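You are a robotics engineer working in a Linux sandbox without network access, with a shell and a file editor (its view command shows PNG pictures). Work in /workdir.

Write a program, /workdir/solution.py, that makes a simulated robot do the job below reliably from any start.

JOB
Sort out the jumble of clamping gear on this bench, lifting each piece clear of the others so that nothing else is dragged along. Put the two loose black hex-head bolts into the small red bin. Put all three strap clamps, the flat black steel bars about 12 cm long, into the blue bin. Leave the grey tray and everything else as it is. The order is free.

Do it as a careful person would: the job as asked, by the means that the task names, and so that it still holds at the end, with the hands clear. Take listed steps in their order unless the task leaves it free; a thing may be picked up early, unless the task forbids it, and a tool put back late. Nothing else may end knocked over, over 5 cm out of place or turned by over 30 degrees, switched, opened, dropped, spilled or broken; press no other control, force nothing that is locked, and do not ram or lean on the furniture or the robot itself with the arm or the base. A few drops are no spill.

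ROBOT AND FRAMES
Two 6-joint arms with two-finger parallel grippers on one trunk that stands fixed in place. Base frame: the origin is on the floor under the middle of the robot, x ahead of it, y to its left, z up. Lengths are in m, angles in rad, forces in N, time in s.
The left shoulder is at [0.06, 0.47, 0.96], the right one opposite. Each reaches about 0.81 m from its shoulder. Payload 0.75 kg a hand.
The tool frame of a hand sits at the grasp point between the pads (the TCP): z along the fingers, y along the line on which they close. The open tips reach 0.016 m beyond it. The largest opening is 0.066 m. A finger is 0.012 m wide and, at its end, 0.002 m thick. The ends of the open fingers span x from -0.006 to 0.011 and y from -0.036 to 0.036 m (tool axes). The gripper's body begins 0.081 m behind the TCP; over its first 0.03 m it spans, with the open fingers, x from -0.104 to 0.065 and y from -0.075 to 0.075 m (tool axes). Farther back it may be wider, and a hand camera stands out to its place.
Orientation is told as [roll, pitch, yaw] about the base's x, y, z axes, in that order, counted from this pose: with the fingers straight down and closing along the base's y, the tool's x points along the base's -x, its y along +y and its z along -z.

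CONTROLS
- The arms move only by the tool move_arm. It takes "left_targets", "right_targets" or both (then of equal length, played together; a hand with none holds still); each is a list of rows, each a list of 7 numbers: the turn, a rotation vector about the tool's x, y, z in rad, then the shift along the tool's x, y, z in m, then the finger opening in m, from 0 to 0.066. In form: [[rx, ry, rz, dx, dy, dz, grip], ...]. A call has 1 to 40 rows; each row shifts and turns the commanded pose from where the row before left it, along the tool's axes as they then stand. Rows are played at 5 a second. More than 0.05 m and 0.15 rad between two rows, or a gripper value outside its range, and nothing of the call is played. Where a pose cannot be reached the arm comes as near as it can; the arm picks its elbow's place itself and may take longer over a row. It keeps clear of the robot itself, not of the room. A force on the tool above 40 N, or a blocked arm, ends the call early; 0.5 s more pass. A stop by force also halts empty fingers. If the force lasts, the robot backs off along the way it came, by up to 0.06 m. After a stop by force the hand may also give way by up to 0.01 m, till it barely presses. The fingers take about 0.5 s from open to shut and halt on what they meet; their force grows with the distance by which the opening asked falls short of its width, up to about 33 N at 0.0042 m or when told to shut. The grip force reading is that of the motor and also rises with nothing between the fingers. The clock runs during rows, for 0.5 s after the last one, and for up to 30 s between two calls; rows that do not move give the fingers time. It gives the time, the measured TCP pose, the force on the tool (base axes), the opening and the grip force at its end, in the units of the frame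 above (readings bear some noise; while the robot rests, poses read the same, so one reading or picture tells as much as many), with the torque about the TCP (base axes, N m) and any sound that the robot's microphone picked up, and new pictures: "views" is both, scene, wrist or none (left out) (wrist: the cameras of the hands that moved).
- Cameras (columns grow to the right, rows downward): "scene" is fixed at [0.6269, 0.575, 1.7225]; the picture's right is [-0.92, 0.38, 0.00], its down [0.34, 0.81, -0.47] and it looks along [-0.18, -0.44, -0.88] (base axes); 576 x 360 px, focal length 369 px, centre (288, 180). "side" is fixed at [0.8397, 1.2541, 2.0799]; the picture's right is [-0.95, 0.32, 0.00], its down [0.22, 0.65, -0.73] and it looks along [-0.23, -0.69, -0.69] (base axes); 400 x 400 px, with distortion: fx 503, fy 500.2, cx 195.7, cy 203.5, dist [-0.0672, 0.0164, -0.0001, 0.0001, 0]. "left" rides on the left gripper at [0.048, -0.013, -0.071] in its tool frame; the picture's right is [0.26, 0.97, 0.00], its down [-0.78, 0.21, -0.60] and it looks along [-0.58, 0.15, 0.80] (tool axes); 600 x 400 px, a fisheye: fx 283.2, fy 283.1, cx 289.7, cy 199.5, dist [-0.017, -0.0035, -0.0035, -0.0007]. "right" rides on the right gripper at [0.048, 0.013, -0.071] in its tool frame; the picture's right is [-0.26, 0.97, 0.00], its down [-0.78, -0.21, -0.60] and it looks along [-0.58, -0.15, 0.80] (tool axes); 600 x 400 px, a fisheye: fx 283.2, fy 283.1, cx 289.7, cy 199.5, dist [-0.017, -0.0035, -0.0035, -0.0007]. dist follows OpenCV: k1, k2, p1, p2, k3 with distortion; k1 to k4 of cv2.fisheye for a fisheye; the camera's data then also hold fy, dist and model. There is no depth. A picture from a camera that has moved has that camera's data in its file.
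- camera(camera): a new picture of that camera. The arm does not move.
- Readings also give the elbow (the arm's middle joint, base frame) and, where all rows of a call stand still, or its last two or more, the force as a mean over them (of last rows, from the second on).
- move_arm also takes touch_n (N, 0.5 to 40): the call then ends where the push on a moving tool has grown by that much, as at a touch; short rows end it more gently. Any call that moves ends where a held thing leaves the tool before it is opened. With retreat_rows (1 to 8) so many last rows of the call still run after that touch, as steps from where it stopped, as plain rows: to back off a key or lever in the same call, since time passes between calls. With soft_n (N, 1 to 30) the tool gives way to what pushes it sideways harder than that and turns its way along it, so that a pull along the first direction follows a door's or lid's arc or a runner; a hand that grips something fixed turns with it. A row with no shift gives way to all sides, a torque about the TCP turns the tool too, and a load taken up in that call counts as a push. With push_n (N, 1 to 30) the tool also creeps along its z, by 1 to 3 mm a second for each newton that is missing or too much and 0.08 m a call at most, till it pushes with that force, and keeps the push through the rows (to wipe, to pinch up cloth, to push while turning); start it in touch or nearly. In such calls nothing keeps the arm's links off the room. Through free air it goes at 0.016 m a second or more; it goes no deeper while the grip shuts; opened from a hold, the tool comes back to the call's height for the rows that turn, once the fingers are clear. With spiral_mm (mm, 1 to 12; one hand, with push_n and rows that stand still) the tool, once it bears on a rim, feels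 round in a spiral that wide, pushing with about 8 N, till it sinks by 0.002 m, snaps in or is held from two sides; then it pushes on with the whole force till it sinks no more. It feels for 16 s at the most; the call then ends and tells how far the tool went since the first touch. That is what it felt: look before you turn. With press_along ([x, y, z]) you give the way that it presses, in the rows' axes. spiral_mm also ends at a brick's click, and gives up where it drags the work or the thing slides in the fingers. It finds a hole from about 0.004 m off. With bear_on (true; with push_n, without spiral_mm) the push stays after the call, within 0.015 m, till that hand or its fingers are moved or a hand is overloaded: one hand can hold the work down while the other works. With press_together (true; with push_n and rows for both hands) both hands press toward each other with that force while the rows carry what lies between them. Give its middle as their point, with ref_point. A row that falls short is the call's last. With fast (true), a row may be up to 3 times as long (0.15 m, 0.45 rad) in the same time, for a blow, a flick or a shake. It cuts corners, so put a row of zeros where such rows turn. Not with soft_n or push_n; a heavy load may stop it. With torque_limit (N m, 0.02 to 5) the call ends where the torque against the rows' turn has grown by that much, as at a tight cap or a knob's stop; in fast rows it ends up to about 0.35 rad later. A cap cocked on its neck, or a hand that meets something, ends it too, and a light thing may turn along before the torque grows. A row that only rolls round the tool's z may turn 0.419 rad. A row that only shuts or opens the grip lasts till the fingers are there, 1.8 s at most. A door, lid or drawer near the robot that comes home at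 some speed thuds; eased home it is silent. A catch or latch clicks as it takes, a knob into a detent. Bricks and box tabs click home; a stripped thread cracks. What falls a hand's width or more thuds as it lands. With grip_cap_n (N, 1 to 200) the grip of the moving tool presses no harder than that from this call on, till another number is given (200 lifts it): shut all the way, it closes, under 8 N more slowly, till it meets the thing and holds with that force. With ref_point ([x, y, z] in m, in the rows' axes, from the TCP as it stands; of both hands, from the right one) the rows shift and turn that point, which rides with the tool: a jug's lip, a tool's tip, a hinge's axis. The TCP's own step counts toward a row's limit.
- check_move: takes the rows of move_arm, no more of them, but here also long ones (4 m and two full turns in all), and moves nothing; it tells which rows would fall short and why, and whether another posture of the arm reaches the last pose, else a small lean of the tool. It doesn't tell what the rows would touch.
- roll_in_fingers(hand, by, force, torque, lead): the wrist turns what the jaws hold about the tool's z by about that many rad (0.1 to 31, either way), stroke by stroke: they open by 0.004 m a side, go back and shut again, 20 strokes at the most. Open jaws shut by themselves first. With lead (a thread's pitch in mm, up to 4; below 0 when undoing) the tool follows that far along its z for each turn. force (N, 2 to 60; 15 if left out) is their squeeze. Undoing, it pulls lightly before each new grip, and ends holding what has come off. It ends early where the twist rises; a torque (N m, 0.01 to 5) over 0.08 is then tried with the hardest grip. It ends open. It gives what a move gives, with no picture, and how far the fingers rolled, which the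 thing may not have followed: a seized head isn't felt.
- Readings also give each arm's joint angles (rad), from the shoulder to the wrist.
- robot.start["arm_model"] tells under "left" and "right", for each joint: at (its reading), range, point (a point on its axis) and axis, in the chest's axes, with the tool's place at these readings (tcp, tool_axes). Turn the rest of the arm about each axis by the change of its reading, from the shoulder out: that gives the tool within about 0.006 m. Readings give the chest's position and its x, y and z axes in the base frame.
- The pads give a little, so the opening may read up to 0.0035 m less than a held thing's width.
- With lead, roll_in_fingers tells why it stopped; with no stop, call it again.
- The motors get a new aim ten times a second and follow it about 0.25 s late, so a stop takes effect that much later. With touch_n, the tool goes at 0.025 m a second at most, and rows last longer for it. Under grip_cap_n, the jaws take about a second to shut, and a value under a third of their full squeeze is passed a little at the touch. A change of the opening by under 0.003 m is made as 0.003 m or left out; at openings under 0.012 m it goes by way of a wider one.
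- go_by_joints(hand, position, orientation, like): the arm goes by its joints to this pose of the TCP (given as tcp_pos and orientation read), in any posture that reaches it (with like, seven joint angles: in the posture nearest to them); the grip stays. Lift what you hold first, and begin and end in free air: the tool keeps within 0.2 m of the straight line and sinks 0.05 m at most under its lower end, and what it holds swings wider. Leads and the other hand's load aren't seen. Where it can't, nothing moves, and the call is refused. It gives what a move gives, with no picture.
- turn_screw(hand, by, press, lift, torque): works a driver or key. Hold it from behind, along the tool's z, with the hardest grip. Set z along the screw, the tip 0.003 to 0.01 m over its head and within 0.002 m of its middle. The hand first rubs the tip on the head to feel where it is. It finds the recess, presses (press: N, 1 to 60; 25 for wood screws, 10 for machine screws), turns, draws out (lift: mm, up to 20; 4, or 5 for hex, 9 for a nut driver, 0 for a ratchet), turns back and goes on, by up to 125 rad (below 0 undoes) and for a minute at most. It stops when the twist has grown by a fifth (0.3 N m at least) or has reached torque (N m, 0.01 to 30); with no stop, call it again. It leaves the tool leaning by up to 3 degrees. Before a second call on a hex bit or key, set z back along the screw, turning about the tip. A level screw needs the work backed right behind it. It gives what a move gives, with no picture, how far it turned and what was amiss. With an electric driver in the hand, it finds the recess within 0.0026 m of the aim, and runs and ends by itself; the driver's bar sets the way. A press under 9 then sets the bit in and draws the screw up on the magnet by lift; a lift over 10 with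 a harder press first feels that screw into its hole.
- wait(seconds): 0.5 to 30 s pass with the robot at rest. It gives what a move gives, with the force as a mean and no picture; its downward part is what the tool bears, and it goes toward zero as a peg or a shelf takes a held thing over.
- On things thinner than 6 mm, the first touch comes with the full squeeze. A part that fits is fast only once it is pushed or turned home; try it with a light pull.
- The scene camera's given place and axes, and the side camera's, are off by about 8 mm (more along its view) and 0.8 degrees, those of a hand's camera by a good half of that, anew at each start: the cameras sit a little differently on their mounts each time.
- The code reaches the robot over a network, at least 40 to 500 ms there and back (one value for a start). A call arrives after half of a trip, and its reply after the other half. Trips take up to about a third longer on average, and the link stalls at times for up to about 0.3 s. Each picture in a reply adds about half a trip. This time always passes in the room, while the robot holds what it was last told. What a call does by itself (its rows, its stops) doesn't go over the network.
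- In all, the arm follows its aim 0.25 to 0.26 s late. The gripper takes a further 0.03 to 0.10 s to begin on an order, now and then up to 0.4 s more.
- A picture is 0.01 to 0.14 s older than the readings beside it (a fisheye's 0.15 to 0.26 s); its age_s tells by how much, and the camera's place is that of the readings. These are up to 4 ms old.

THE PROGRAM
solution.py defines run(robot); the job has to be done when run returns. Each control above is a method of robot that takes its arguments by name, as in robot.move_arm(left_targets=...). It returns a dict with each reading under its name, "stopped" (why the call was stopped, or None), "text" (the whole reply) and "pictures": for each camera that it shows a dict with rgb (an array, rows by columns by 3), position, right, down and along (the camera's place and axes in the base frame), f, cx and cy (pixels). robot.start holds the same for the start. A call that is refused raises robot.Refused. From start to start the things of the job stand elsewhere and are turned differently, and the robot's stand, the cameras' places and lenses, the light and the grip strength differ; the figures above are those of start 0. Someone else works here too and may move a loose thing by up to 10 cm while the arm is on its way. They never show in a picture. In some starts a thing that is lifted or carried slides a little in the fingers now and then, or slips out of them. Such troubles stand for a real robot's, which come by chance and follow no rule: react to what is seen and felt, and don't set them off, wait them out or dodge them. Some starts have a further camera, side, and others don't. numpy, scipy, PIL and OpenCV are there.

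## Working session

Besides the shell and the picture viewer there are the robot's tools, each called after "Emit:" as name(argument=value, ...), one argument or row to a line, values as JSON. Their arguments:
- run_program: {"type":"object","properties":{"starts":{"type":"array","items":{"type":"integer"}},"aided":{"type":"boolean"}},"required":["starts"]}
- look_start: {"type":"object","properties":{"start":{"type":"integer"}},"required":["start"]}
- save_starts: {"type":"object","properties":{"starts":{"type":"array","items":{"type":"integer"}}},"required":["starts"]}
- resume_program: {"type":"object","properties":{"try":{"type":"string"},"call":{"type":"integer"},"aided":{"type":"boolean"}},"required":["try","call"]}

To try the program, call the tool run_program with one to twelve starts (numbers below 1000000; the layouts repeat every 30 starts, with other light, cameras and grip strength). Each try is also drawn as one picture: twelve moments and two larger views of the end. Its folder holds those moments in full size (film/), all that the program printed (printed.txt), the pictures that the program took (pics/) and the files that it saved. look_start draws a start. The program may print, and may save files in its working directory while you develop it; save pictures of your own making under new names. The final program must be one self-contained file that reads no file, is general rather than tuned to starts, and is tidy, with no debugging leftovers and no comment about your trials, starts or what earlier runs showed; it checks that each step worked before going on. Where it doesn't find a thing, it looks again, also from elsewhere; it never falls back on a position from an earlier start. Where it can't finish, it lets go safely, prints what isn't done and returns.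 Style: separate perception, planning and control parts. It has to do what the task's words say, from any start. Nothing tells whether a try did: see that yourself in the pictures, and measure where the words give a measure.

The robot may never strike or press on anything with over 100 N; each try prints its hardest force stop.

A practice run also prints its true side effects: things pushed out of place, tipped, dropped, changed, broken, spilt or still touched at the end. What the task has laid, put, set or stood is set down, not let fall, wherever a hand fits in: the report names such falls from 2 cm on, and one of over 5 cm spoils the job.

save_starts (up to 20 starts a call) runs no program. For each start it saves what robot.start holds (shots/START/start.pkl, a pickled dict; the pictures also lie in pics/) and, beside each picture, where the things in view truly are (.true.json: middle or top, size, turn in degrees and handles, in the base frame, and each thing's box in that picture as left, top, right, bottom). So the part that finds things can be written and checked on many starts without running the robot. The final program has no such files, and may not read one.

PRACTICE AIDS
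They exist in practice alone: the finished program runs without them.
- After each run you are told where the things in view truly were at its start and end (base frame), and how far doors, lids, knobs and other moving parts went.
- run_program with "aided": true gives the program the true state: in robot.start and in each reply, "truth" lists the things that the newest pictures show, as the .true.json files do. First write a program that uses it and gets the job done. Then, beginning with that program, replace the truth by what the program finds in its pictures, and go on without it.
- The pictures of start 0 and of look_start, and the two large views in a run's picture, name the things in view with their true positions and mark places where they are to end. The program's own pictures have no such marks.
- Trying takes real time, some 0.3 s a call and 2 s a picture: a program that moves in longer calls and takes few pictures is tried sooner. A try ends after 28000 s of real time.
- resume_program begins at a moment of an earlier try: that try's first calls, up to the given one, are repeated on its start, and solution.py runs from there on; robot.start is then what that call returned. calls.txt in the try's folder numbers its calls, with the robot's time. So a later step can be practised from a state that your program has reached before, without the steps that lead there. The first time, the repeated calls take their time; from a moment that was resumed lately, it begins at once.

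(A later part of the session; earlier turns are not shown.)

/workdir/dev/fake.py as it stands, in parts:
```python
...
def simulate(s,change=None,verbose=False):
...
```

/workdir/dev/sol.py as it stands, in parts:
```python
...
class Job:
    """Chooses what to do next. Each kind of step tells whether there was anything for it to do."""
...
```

Emit:
run_program(
  starts=[244,245,247,248,249,250],
  aided=true,
)

```text
start 244: the program ran to its end; ended at 455 s after 173 calls; force stops 0; side effects: none; picture: runs/052_start244/film.png
truly, at the start (base frame, m): long hex bolt middle [0.425, -0.085, 0.791], turned -120.0 degrees; reject bin middle [0.527, -0.289, 0.806], turned 105.0 degrees; long hex bolt middle [0.488, -0.08, 0.791], turned -70.0 degrees; strap clamp middle [0.474, 0.097, 0.799], turned 180.0 degrees; parts bin middle [0.651, 0.289, 0.812], turned 84.0 degrees; strap clamp middle [0.425, 0.024, 0.799], turned -90.0 degrees; strap clamp middle [0.488, 0.024, 0.799], turned -90.0 degrees; first bench front tapping arm lower bar middle [0.343, 0.0, 1.335], turned to -0.0 degrees (shut 9.0, open -56.0); empty tap holder middle [0.445, 0.39, 0.813], turned 180.0 degrees; first bench front tapping arm gas spring rod middle [0.504, -0.016, 1.283], turned to -0.0 degrees (shut -80.0, open 80.0); first bench front tapping arm elbow middle [0.559, -0.105, 1.24], turned to -0.0 degrees (shut -64.0, open 236.0); report tray middle [0.455, -0.01, 0.793], turned -90.0 degrees; first bench front tapping arm housing middle [0.707, 0.145, 1.095], turned to 0.0 degrees (shut -110.0, open 110.0); first bench front tapping arm gas spring middle [0.413, 0.029, 1.385], slid to -0.0 (shut -0.12, open 0.12); first bench front tapping arm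 upper bar middle [0.347, -0.001, 1.431], turned to -0.0 degrees (shut -61.0, open 14.0); empty tap holder middle [0.04, 0.148, 1.273], turned 180.0 degrees
truly, at the end (base frame, m): long hex bolt middle [0.509, -0.292, 0.791], turned -76.0 degrees; reject bin middle [0.527, -0.289, 0.806], turned 105.0 degrees; long hex bolt middle [0.552, -0.281, 0.79], turned -60.0 degrees; strap clamp middle [0.681, 0.285, 0.799], turned 96.0 degrees; parts bin middle [0.65, 0.289, 0.812], turned 84.0 degrees; strap clamp middle [0.592, 0.293, 0.799], turned -85.0 degrees; strap clamp middle [0.635, 0.282, 0.799], turned -76.0 degrees; empty tap holder middle [0.445, 0.39, 0.813], turned 180.0 degrees; setting block middle [0.675, -0.34, 0.802], turned -132.0 degrees; first bench rear tapping arm housing middle [0.67, -0.57, 1.095], turned to 0.0 degrees (shut -110.0, open 110.0); shop rag middle [0.667, -0.209, 0.789], its own corners [[0.706, -0.14, 0.787], [0.62, -0.193, 0.777], [0.695, -0.281, 0.777], [0.611, -0.198, 0.777]], 40% lying open; first bench right drawer middle [0.5, -0.216, 0.602], slid to 0.0 (shut 0.0, open 0.38); first bench left drawer middle [0.5, 0.216, 0.602], slid to 0.0 (shut 0.0, open 0.38); first bench front tapping arm housing middle [0.707, 0.145, 1.095], turned to 0.0 degrees (shut -110.0, open 110.0); first bench rear tapping arm power switch middle [0.767, -0.45, 1.19], turned to 0.0 degrees (shut 0.0, open 90.0); adjustable wrench middle [0.787, -0.177, 0.784], turned -140.0 degrees
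truly, parts that move: first bench front tapping arm lower bar turns from 9 (shut) to -56 (open) degrees: -0 at the start, -0 to -0 on the way, -0 at the end; first bench front tapping arm gas spring rod turns from -80 (shut) to 80 (open) degrees: -0 at the start, -0 to -0 on the way, -0 at the end; first bench front tapping arm elbow turns from -64 (shut) to 236 (open) degrees: -0 at the start, -0 to -0 on the way, -0 at the end; first bench front tapping arm housing turns from -110 (shut) to 110 (open) degrees: 0 at the start, 0 to 0 on the way, 0 at the end; first bench front tapping arm gas spring slides from -120 (shut) to 120 (open) mm: -0 at the start, -0 to -0 on the way, -0 at the end; first bench front tapping arm upper bar turns from -61 (shut) to 14 (open) degrees: -0 at the start, -0 to -0 on the way, -0 at the end; first bench rear tapping arm housing turns from -110 (shut) to 110 (open) degrees: 0 at the start, 0 to 0 on the way, 0 at the end; first bench right drawer slides from 0 (shut) to 380 (open) mm: 0 at the start, 0 to 0 on the way, 0 at the end
Setback: the bolt slipped out
Setback: the bolt slipped out

start 245: the program ran to its end; ended at 491 s after 140 calls; force stops 0; side effects: none; picture: runs/052_start245/film.png
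truly, at the start (base frame, m): long hex bolt middle [0.275, -0.035, 0.791], turned -120.0 degrees; reject bin middle [0.348, -0.196, 0.806], turned 114.0 degrees; long hex bolt middle [0.338, -0.03, 0.791], turned -70.0 degrees; strap clamp middle [0.324, 0.147, 0.799], turned 180.0 degrees; parts bin middle [0.598, 0.275, 0.812], turned -86.0 degrees; strap clamp middle [0.275, 0.074, 0.799], turned -90.0 degrees; strap clamp middle [0.338, 0.074, 0.799], turned -90.0 degrees; first bench front tapping arm housing middle [0.557, 0.195, 1.095], turned to 0.0 degrees (shut -110.0, open 110.0); first bench rear tapping arm housing middle [0.52, -0.52, 1.095], turned to 0.0 degrees (shut -110.0, open 110.0); first bench front tapping arm gas spring rod middle [0.354, 0.034, 1.283], turned to -0.0 degrees (shut -80.0, open 80.0); first bench rear tapping arm gas spring rod middle [0.279, -0.655, 1.285], turned to -0.0 degrees (shut -80.0, open 80.0); first bench front tapping arm power switch middle [0.633, 0.33, 1.19], turned to 0.0 degrees (shut 0.0, open 90.0); report tray middle [0.305, 0.04, 0.793], turned -90.0 degrees; empty tap holder middle [0.295, 0.44, 0.813], turned 180.0 degrees; first bench front tapping arm elbow middle [0.409, -0.055, 1.24], turned to -0.0 degrees (shut -64.0, open 236.0); first bench rear tapping arm elbow middle [0.332, -0.743, 1.24], turned to -0.0 degrees (shut -73.0, open 227.0)
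truly, at the end (base frame, m): long hex bolt middle [0.332, -0.202, 0.792], turned 125.0 degrees; reject bin middle [0.349, -0.195, 0.806], turned 115.0 degrees; long hex bolt middle [0.369, -0.188, 0.792], turned -46.0 degrees; strap clamp middle [0.549, 0.265, 0.799], turned 114.0 degrees; parts bin middle [0.594, 0.275, 0.812], turned -85.0 degrees; strap clamp middle [0.622, 0.274, 0.799], turned -64.0 degrees; strap clamp middle [0.577, 0.27, 0.799], turned -72.0 degrees; setting block middle [0.525, -0.29, 0.802], turned -132.0 degrees; shop rag middle [0.517, -0.159, 0.789], its own corners [[0.556, -0.09, 0.787], [0.47, -0.142, 0.777], [0.545, -0.23, 0.777], [0.461, -0.147, 0.777]], 40% lying open; empty tap holder middle [0.295, 0.44, 0.813], turned 180.0 degrees; first bench rear tapping arm housing middle [0.52, -0.52, 1.095], turned to 0.0 degrees (shut -110.0, open 110.0); adjustable wrench middle [0.637, -0.127, 0.784], turned -140.0 degrees; first bench rear tapping arm power switch middle [0.618, -0.399, 1.19], turned to 0.0 degrees (shut 0.0, open 90.0); first bench front tapping arm power switch middle [0.633, 0.33, 1.19], turned to 0.0 degrees (shut 0.0, open 90.0); first bench right drawer middle [0.35, -0.166, 0.602], slid to 0.0 (shut 0.0, open 0.38); first bench front tapping arm elbow middle [0.409, -0.055, 1.24], turned to -0.0 degrees (shut -64.0, open 236.0)
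truly, parts that move: first bench front tapping arm housing turns from -110 (shut) to 110 (open) degrees: 0 at the start, 0 to 0 on the way, 0 at the end; first bench rear tapping arm housing turns from -110 (shut) to 110 (open) degrees: 0 at the start, 0 to 0 on the way, 0 at the end; first bench front tapping arm gas spring rod turns from -80 (shut) to 80 (open) degrees: -0 at the start, -0 to -0 on the way, -0 at the end; first bench rear tapping arm gas spring rod turns from -80 (shut) to 80 (open) degrees: -0 at the start, -0 to -0 on the way, -0 at the end; first bench front tapping arm power switch turns from 0 (shut) to 90 (open) degrees: 0 at the start, 0 to 0 on the way, 0 at the end; first bench front tapping arm elbow turns from -64 (shut) to 236 (open) degrees: -0 at the start, -0 to -0 on the way, -0 at the end; first bench rear tapping arm elbow turns from -73 (shut) to 227 (open) degrees: -0 at the start, -0 to -0 on the way, -0 at the end; first bench rear tapping arm power switch turns from 0 (shut) to 90 (open) degrees: 0 at the start, 0 to 0 on the way, 0 at the end

start 247: the program ran to its end; ended at 366 s after 131 calls; force stops 0; side effects: none; picture: runs/052_start247/film.png
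truly, at the start (base frame, m): long hex bolt middle [0.375, -0.085, 0.791], turned -120.0 degrees; reject bin middle [0.489, -0.262, 0.806], turned -14.0 degrees; long hex bolt middle [0.438, -0.08, 0.791], turned -70.0 degrees; strap clamp middle [0.424, 0.097, 0.799], turned 180.0 degrees; parts bin middle [0.601, 0.279, 0.812], turned 118.0 degrees; strap clamp middle [0.375, 0.024, 0.799], turned -90.0 degrees; strap clamp middle [0.438, 0.024, 0.799], turned -90.0 degrees; first bench front tapping arm elbow middle [0.509, -0.105, 1.24], turned to -0.0 degrees (shut -64.0, open 236.0); report tray middle [0.405, -0.01, 0.793], turned -90.0 degrees; first bench front tapping arm gas spring rod middle [0.454, -0.016, 1.283], turned to -0.0 degrees (shut -80.0, open 80.0); first bench front tapping arm lower bar middle [0.293, 0.0, 1.335], turned to -0.0 degrees (shut 9.0, open -56.0); empty tap holder middle [0.395, 0.39, 0.813], turned 180.0 degrees; first bench front tapping arm housing middle [0.657, 0.145, 1.095], turned to 0.0 degrees (shut -110.0, open 110.0); first bench front tapping arm gas spring middle [0.363, 0.029, 1.385], slid to -0.0 (shut -0.12, open 0.12); shop rag middle [0.617, -0.209, 0.789], its own corners [[0.656, -0.14, 0.787], [0.57, -0.192, 0.777], [0.645, -0.28, 0.777], [0.561, -0.197, 0.777]], 40% lying open; empty tap holder middle [-0.01, 0.149, 1.273], turned -180.0 degrees
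truly, at the end (base frame, m): long hex bolt middle [0.484, -0.278, 0.792], turned 177.0 degrees; reject bin middle [0.489, -0.262, 0.806], turned -14.0 degrees; long hex bolt middle [0.493, -0.245, 0.792], turned -21.0 degrees; strap clamp middle [0.59, 0.268, 0.799], turned -70.0 degrees; parts bin middle [0.601, 0.279, 0.812], turned 118.0 degrees; strap clamp middle [0.549, 0.249, 0.799], turned -71.0 degrees; strap clamp middle [0.622, 0.287, 0.799], turned -80.0 degrees; empty tap holder middle [0.395, 0.39, 0.813], turned 180.0 degrees; setting block middle [0.625, -0.34, 0.802], turned -132.0 degrees; first bench rear tapping arm housing middle [0.62, -0.57, 1.095], turned to 0.0 degrees (shut -110.0, open 110.0); shop rag middle [0.617, -0.209, 0.789], its own corners [[0.656, -0.14, 0.787], [0.57, -0.192, 0.777], [0.645, -0.28, 0.777], [0.561, -0.197, 0.777]], 40% lying open; first bench front tapping arm housing middle [0.657, 0.145, 1.095], turned to 0.0 degrees (shut -110.0, open 110.0); first bench rear tapping arm power switch middle [0.718, -0.449, 1.19], turned to 0.0 degrees (shut 0.0, open 90.0); adjustable wrench middle [0.737, -0.177, 0.784], turned -140.0 degrees; first bench right drawer middle [0.45, -0.216, 0.602], slid to 0.0 (shut 0.0, open 0.38); first bench front tapping arm power switch middle [0.733, 0.28, 1.19], turned to 0.0 degrees (shut 0.0, open 90.0)
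truly, parts that move: first bench front tapping arm elbow turns from -64 (shut) to 236 (open) degrees: -0 at the start, -0 to -0 on the way, -0 at the end; first bench front tapping arm gas spring rod turns from -80 (shut) to 80 (open) degrees: -0 at the start, -0 to -0 on the way, -0 at the end; first bench front tapping arm lower bar turns from 9 (shut) to -56 (open) degrees: -0 at the start, -0 to -0 on the way, -0 at the end; first bench front tapping arm housing turns from -110 (shut) to 110 (open) degrees: 0 at the start, 0 to 0 on the way, 0 at the end; first bench front tapping arm gas spring slides from -120 (shut) to 120 (open) mm: -0 at the start, -0 to -0 on the way, -0 at the end; first bench rear tapping arm housing turns from -110 (shut) to 110 (open) degrees: 0 at the start, 0 to 0 on the way, 0 at the end; first bench rear tapping arm power switch turns from 0 (shut) to 90 (open) degrees: 0 at the start, 0 to 0 on the way, 0 at the end; first bench right drawer slides from 0 (shut) to 380 (open) mm: 0 at the start, 0 to 0 on the way, 0 at the end

start 248: the program ran to its end; ended at 387 s after 150 calls; force stops 0; side effects: none; picture: runs/052_start248/film.png
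truly, at the start (base frame, m): long hex bolt middle [0.475, -0.135, 0.791], turned -120.0 degrees; reject bin middle [0.46, -0.416, 0.806], turned 176.0 degrees; long hex bolt middle [0.538, -0.13, 0.791], turned -70.0 degrees; strap clamp middle [0.524, 0.047, 0.799], turned 180.0 degrees; parts bin middle [0.707, 0.224, 0.812], turned 80.0 degrees; strap clamp middle [0.475, -0.026, 0.799], turned -90.0 degrees; strap clamp middle [0.538, -0.026, 0.799], turned -90.0 degrees; first bench front tapping arm elbow middle [0.609, -0.155, 1.24], turned to -0.0 degrees (shut -64.0, open 236.0); report tray middle [0.505, -0.06, 0.793], turned -90.0 degrees; empty tap holder middle [0.09, 0.098, 1.273], turned 180.0 degrees; first bench front tapping arm lower bar middle [0.393, -0.05, 1.335], turned to -0.0 degrees (shut 9.0, open -56.0); first bench front tapping arm gas spring rod middle [0.554, -0.066, 1.283], turned to -0.0 degrees (shut -80.0, open 80.0); empty tap holder middle [0.495, 0.34, 0.813], turned 180.0 degrees; first bench front tapping arm chuck middle [0.09, 0.098, 1.31], turned to -0.0 degrees (shut 0.0, open 360.0); first bench front tapping arm gas spring middle [0.463, -0.021, 1.385], slid to -0.0 (shut -0.12, open 0.12); shop rag middle [0.717, -0.259, 0.789], its own corners [[0.756, -0.19, 0.787], [0.67, -0.243, 0.777], [0.745, -0.331, 0.777], [0.661, -0.248, 0.777]], 40% lying open
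truly, at the end (base frame, m): long hex bolt middle [0.464, -0.389, 0.792], turned -172.0 degrees; reject bin middle [0.461, -0.414, 0.806], turned 177.0 degrees; long hex bolt middle [0.457, -0.438, 0.792], turned -11.0 degrees; strap clamp middle [0.68, 0.192, 0.799], turned 171.0 degrees; parts bin middle [0.707, 0.224, 0.812], turned 80.0 degrees; strap clamp middle [0.685, 0.265, 0.799], turned -9.0 degrees; strap clamp middle [0.688, 0.229, 0.799], turned -2.0 degrees; empty tap holder middle [0.495, 0.34, 0.813], turned 180.0 degrees; setting block middle [0.725, -0.39, 0.802], turned -132.0 degrees; shop rag middle [0.717, -0.259, 0.789], its own corners [[0.756, -0.19, 0.787], [0.67, -0.243, 0.777], [0.745, -0.331, 0.777], [0.661, -0.248, 0.777]], 40% lying open; first bench rear tapping arm housing middle [0.72, -0.62, 1.095], turned to 0.0 degrees (shut -110.0, open 110.0); first bench right drawer middle [0.55, -0.266, 0.602], slid to 0.0 (shut 0.0, open 0.38); report tray middle [0.506, -0.061, 0.793], turned -90.0 degrees; first bench front tapping arm elbow middle [0.609, -0.155, 1.24], turned to -0.0 degrees (shut -64.0, open 236.0); adjustable wrench middle [0.837, -0.227, 0.784], turned -140.0 degrees; first bench rear tapping arm power switch middle [0.817, -0.5, 1.19], turned to 0.0 degrees (shut 0.0, open 90.0)
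truly, parts that move: first bench front tapping arm elbow turns from -64 (shut) to 236 (open) degrees: -0 at the start, -0 to -0 on the way, -0 at the end; first bench front tapping arm lower bar turns from 9 (shut) to -56 (open) degrees: -0 at the start, -0 to -0 on the way, -0 at the end; first bench front tapping arm gas spring rod turns from -80 (shut) to 80 (open) degrees: -0 at the start, -0 to -0 on the way, -0 at the end; first bench front tapping arm chuck turns from 0 (shut) to 360 (open) degrees: -0 at the start, -0 to -0 on the way, -0 at the end; first bench front tapping arm gas spring slides from -120 (shut) to 120 (open) mm: -0 at the start, -0 to -0 on the way, -0 at the end; first bench rear tapping arm housing turns from -110 (shut) to 110 (open) degrees: 0 at the start, 0 to 0 on the way, 0 at the end; first bench right drawer slides from 0 (shut) to 380 (open) mm: 0 at the start, 0 to 0 on the way, 0 at the end; first bench front tapping arm housing turns from -110 (shut) to 110 (open) degrees: 0 at the start, 0 to 0 on the way, 0 at the end

start 249: the program ran to its end; ended at 376 s after 136 calls; force stops 0; side effects: none; picture: runs/052_start249/film.png
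truly, at the start (base frame, m): long hex bolt middle [0.425, -0.035, 0.791], turned -120.0 degrees; reject bin middle [0.406, -0.198, 0.806], turned -116.0 degrees; long hex bolt middle [0.488, -0.03, 0.791], turned -70.0 degrees; strap clamp middle [0.474, 0.147, 0.799], turned 180.0 degrees; parts bin middle [0.617, 0.336, 0.812], turned -129.0 degrees; strap clamp middle [0.425, 0.074, 0.799], turned -90.0 degrees; strap clamp middle [0.488, 0.074, 0.799], turned -90.0 degrees; first bench front tapping arm lower bar middle [0.343, 0.05, 1.335], turned to -0.0 degrees (shut 9.0, open -56.0); first bench front tapping arm gas spring rod middle [0.504, 0.034, 1.283], turned to -0.0 degrees (shut -80.0, open 80.0); first bench front tapping arm gas spring middle [0.413, 0.079, 1.385], slid to -0.0 (shut -0.12, open 0.12); empty tap holder middle [0.04, 0.199, 1.273], turned -180.0 degrees; empty tap holder middle [0.445, 0.44, 0.813], turned 180.0 degrees; first bench front tapping arm housing middle [0.707, 0.195, 1.095], turned to 0.0 degrees (shut -110.0, open 110.0); first bench front tapping arm chuck middle [0.04, 0.199, 1.31], turned to -0.0 degrees (shut 0.0, open 360.0); report tray middle [0.455, 0.04, 0.793], turned -90.0 degrees; first bench front tapping arm upper bar middle [0.347, 0.049, 1.431], turned to -0.0 degrees (shut -61.0, open 14.0)
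truly, at the end (base frame, m): long hex bolt middle [0.432, -0.208, 0.792], turned -116.0 degrees; reject bin middle [0.406, -0.198, 0.806], turned -116.0 degrees; long hex bolt middle [0.386, -0.185, 0.792], turned -96.0 degrees; strap clamp middle [0.569, 0.376, 0.799], turned -109.0 degrees; parts bin middle [0.617, 0.336, 0.812], turned -129.0 degrees; strap clamp middle [0.64, 0.322, 0.799], turned -108.0 degrees; strap clamp middle [0.599, 0.348, 0.799], turned -109.0 degrees; empty tap holder middle [0.445, 0.44, 0.813], turned 180.0 degrees; setting block middle [0.675, -0.29, 0.802], turned -132.0 degrees; first bench rear tapping arm housing middle [0.67, -0.52, 1.095], turned to 0.0 degrees (shut -110.0, open 110.0); shop rag middle [0.667, -0.159, 0.789], its own corners [[0.706, -0.09, 0.787], [0.62, -0.142, 0.777], [0.695, -0.23, 0.777], [0.611, -0.147, 0.777]], 40% lying open; first bench front tapping arm housing middle [0.707, 0.195, 1.095], turned to 0.0 degrees (shut -110.0, open 110.0); first bench rear tapping arm power switch middle [0.768, -0.399, 1.19], turned to 0.0 degrees (shut 0.0, open 90.0); report tray middle [0.455, 0.041, 0.793], turned -90.0 degrees; first bench front tapping arm power switch middle [0.783, 0.33, 1.19], turned to 0.0 degrees (shut 0.0, open 90.0); first bench rear tapping arm gas spring rod middle [0.427, -0.657, 1.285], turned to -0.0 degrees (shut -80.0, open 80.0)
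truly, parts that move: first bench front tapping arm lower bar turns from 9 (shut) to -56 (open) degrees: -0 at the start, -0 to -0 on the way, -0 at the end; first bench front tapping arm gas spring rod turns from -80 (shut) to 80 (open) degrees: -0 at the start, -0 to -0 on the way, -0 at the end; first bench front tapping arm gas spring slides from -120 (shut) to 120 (open) mm: -0 at the start, -0 to -0 on the way, -0 at the end; first bench front tapping arm housing turns from -110 (shut) to 110 (open) degrees: 0 at the start, 0 to 0 on the way, 0 at the end; first bench front tapping arm chuck turns from 0 (shut) to 360 (open) degrees: -0 at the start, -0 to -0 on the way, -0 at the end; first bench front tapping arm upper bar turns from -61 (shut) to 14 (open) degrees: -0 at the start, -0 to -0 on the way, -0 at the end; first bench left drawer slides from 0 (shut) to 380 (open) mm: 0 at the start, 0 to 0 on the way, 0 at the end; first bench front tapping arm power switch turns from 0 (shut) to 90 (open) degrees: 0 at the start, 0 to 0 on the way, 0 at the end

start 250: the program ran to its end; ended at 284 s after 131 calls; force stops 0; side effects: none; picture: runs/052_start250/film.png
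truly, at the start (base frame, m): long hex bolt middle [0.375, -0.085, 0.791], turned -120.0 degrees; reject bin middle [0.461, -0.315, 0.806], turned 91.0 degrees; long hex bolt middle [0.438, -0.08, 0.791], turned -70.0 degrees; strap clamp middle [0.424, 0.097, 0.799], turned 180.0 degrees; parts bin middle [0.569, 0.294, 0.812], turned -131.0 degrees; strap clamp middle [0.375, 0.024, 0.799], turned -90.0 degrees; strap clamp middle [0.438, 0.024, 0.799], turned -90.0 degrees; first bench front tapping arm lower bar middle [0.293, 0.0, 1.335], turned to -0.0 degrees (shut 9.0, open -56.0); first bench front tapping arm elbow middle [0.509, -0.105, 1.24], turned to -0.0 degrees (shut -64.0, open 236.0); first bench front tapping arm gas spring rod middle [0.454, -0.016, 1.283], turned to -0.0 degrees (shut -80.0, open 80.0); report tray middle [0.405, -0.01, 0.793], turned -90.0 degrees; first bench front tapping arm gas spring middle [0.363, 0.029, 1.385], slid to -0.0 (shut -0.12, open 0.12); empty tap holder middle [-0.01, 0.149, 1.273], turned -180.0 degrees; first bench front tapping arm upper bar middle [0.297, -0.001, 1.431], turned to -0.0 degrees (shut -61.0, open 14.0); first bench front tapping arm chuck middle [-0.01, 0.149, 1.31], turned to -0.0 degrees (shut 0.0, open 360.0); first bench front tapping arm housing middle [0.657, 0.145, 1.095], turned to 0.0 degrees (shut -110.0, open 110.0)
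truly, at the end (base frame, m): long hex bolt middle [0.483, -0.312, 0.792], turned -91.0 degrees; reject bin middle [0.457, -0.316, 0.806], turned 90.0 degrees; long hex bolt middle [0.44, -0.312, 0.79], turned -107.0 degrees; strap clamp middle [0.521, 0.338, 0.799], turned -121.0 degrees; parts bin middle [0.569, 0.294, 0.812], turned -131.0 degrees; strap clamp middle [0.589, 0.278, 0.799], turned -131.0 degrees; strap clamp middle [0.556, 0.305, 0.799], turned -119.0 degrees; empty tap holder middle [0.395, 0.39, 0.813], turned 180.0 degrees; setting block middle [0.625, -0.34, 0.802], turned -132.0 degrees; first bench rear tapping arm housing middle [0.62, -0.57, 1.095], turned to 0.0 degrees (shut -110.0, open 110.0); first bench rear tapping arm power switch middle [0.718, -0.449, 1.19], turned to 0.0 degrees (shut 0.0, open 90.0); first bench front tapping arm housing middle [0.657, 0.145, 1.095], turned to 0.0 degrees (shut -110.0, open 110.0); first bench front tapping arm power switch middle [0.733, 0.28, 1.19], turned to 0.0 degrees (shut 0.0, open 90.0); first bench front tapping arm elbow middle [0.509, -0.105, 1.24], turned to -0.0 degrees (shut -64.0, open 236.0); report tray middle [0.405, -0.01, 0.793], turned -90.0 degrees
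truly, parts that move: first bench front tapping arm lower bar turns from 9 (shut) to -56 (open) degrees: -0 at the start, -0 to -0 on the way, -0 at the end; first bench front tapping arm elbow turns from -64 (shut) to 236 (open) degrees: -0 at the start, -0 to -0 on the way, -0 at the end; first bench front tapping arm gas spring rod turns from -80 (shut) to 80 (open) degrees: -0 at the start, -0 to -0 on the way, -0 at the end; first bench front tapping arm gas spring slides from -120 (shut) to 120 (open) mm: -0 at the start, -0 to -0 on the way, -0 at the end; first bench front tapping arm upper bar turns from -61 (shut) to 14 (open) degrees: -0 at the start, -0 to -0 on the way, -0 at the end; first bench front tapping arm chuck turns from 0 (shut) to 360 (open) degrees: -0 at the start, -0 to -0 on the way, -0 at the end; first bench front tapping arm housing turns from -110 (shut) to 110 (open) degrees: 0 at the start, 0 to 0 on the way, 0 at the end; first bench rear tapping arm housing turns from -110 (shut) to 110 (open) degrees: 0 at the start, 0 to 0 on the way, 0 at the end
```

```bash
cd /workdir && export OMP_NUM_THREADS=1; cp dev/safe_049.py solution.py; grep -H "PUSHED\|SETBACK\|END" runs/052*/out.txt | cut -c10-; cd dev; PYTHONPATH=.:$PYTHONPATH timeout 300 python3 - <<'E'
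import sol,traceback,sys
def repeat(self,steps,most):
    for _ in range(most):
        try:
            if not any(step() for step in steps): return
        except sol.Setback as e: print(e); self.set_back=True
        except Exception: print(traceback.format_exc()[-1100:],file=sys.stderr); sys.exit()
sol.Job.repeat=repeat
import fake; fake.simulate(0)
E
```

```text
start244/out.txt:PUSHED tray [ 0 -2] 0.71 -> 0.79
start244/out.txt:PUSHED tray [ 0 -1] 0.70 -> 0.82
start244/out.txt:SETBACK the bolt slipped out
start244/out.txt:SETBACK the bolt slipped out
start244/out.txt:PUSHED tray [-1 -1] 0.72 -> 0.79
start244/out.txt:END 827s real 157s cpu
start245/out.txt:PUSHED red bin [ 1 -1] 0.72 -> 0.82
start245/out.txt:END 904s real 215s cpu
start247/out.txt:PUSHED tray [ 4 -1] 0.67 -> 0.74
start247/out.txt:END 671s real 124s cpu
start248/out.txt:PUSHED blue bin [-4  1] 0.63 -> 0.84
start248/out.txt:END 674s real 91s cpu
start249/out.txt:PUSHED tray [ 0 -3] 0.73 -> 0.83
start249/out.txt:PUSHED red bin [1 0] 0.75 -> 0.82
start249/out.txt:END 607s real 90s cpu
start250/out.txt:PUSHED red bin [-3 -2] 0.60 -> 0.71
start250/out.txt:PUSHED red bin [-3  1] 0.50 -> 0.63
start250/out.txt:PUSHED red bin [3 3] 0.55 -> 0.71
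start250/out.txt:END 554s real 97s cpu      ~~~~~~~~~^^^^^^^
  File "/workdir/dev/sol.py", line 2383, in seek
    if self.search_area(piece, spots, 0.5 if walled else 0.56):
       ~~~~~~~~~~~~~~~~^^^^^^^^^^^^^^^^^^^^^^^^^^^^^^^^^^^^^^^
  File "/workdir/dev/sol.py", line 2400, in search_area
    self.scene.find_pieces(worker.camera, spots, least_score, tilting)
    ~~~~~~~~~~~~~~~~~~~~~~^^^^^^^^^^^^^^^^^^^^^^^^^^^^^^^^^^^^^^^^^^^^
  File "/workdir/dev/sol.py", line 1270, in find_pieces
    found += [(*entry, piece) for entry in search.candidates(spots, tilting, slant)]
                                           ~~~~~~~~~~~~~~~~~^^^^^^^^^^^^^^^^^^^^^^^
  File "/workdir/dev/sol.py", line 774, in candidates
    for pose in [*guesses, *self.narrow_down(resting_poses(shape, spots, slant), 8, tilting)]:
                            ~~~~~~~~~~~~~~~~^^^^^^^^^^^^^^^^^^^^^^^^^^^^^^^^^^^^^^^^^^^^^^^^
  File "/workdir/dev/sol.py", line 749, in narrow_down
    poses = poses[np.argsort(-colours)[:(colours > 0.5).sum() + 1]]
                                        ^^^^^^^^^^^^^^^^^^^
AttributeError: 'bool' object has no attribute 'sum'
```

```bash
cd /workdir && md5sum solution.py dev/safe_049.py && ls dev | head -100 && wc -l src/*.py
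```

```text
042e08d6db943f2b19fffeef6e64bc1f  solution.py
042e08d6db943f2b19fffeef6e64bc1f  dev/safe_049.py
aid1.py
base_explore.py
bench
bench.py
build.sh
c1.py
c2.py
cam.py
ed.py
exp10.py
exp11.py
exp12.py
exp13.py
exp2.py
exp3.py
exp7.py
exp8.py
exp9.py
f2.sh
f3.sh
fake.py
fingerfit.py
fingerfit0.py
inbin.py
logw.py
looks
mont.py
peek.py
reg.pkl
reg.py
reg2.py
replay.py
rp.py
safe_019.py
safe_029.py
safe_033.py
safe_036.py
safe_042.py
safe_049.py
shapefit.py
sol.py
sol_old.py
src_014
src_016
src_016b
src_017
src_018
src_020
src_021
src_026
src_028
src_033
src_036
src_042
src_049
src_052
t1.py
t10.py
t11.py
t12.py
t13.py
t14.py
t15.py
t16.py
t17.py
t18.py
t19.py
t2.py
t20.py
t21.py
t3.py
t4.py
t5.py
t6.py
t6b.py
t7.py
t7b.py
t8.py
t9.py
tools.py
truecam.py
truth.py
truthmodels.py
u1.py
u2.py
u3.py
u4.py
var.py
views0.pkl
w1.py
w2.py
w3.py
w4.py
w5.py
x1.py
x10.py
x2.py
x3.py
x4.py
x5.py
    18 src/00_head.py
   170 src/10_geometry.py
   164 src/20_models.py
   250 src/30_view.py
   208 src/35_search.py
   113 src/40_estimate.py
   342 src/50_scene.py
   153 src/60_arm.py
   218 src/64_route.py
   133 src/66_place.py
   162 src/68_grasp.py
   134 src/70_control.py
   200 src/80_worker.py
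   198 src/90_job.py
  2463 total
```

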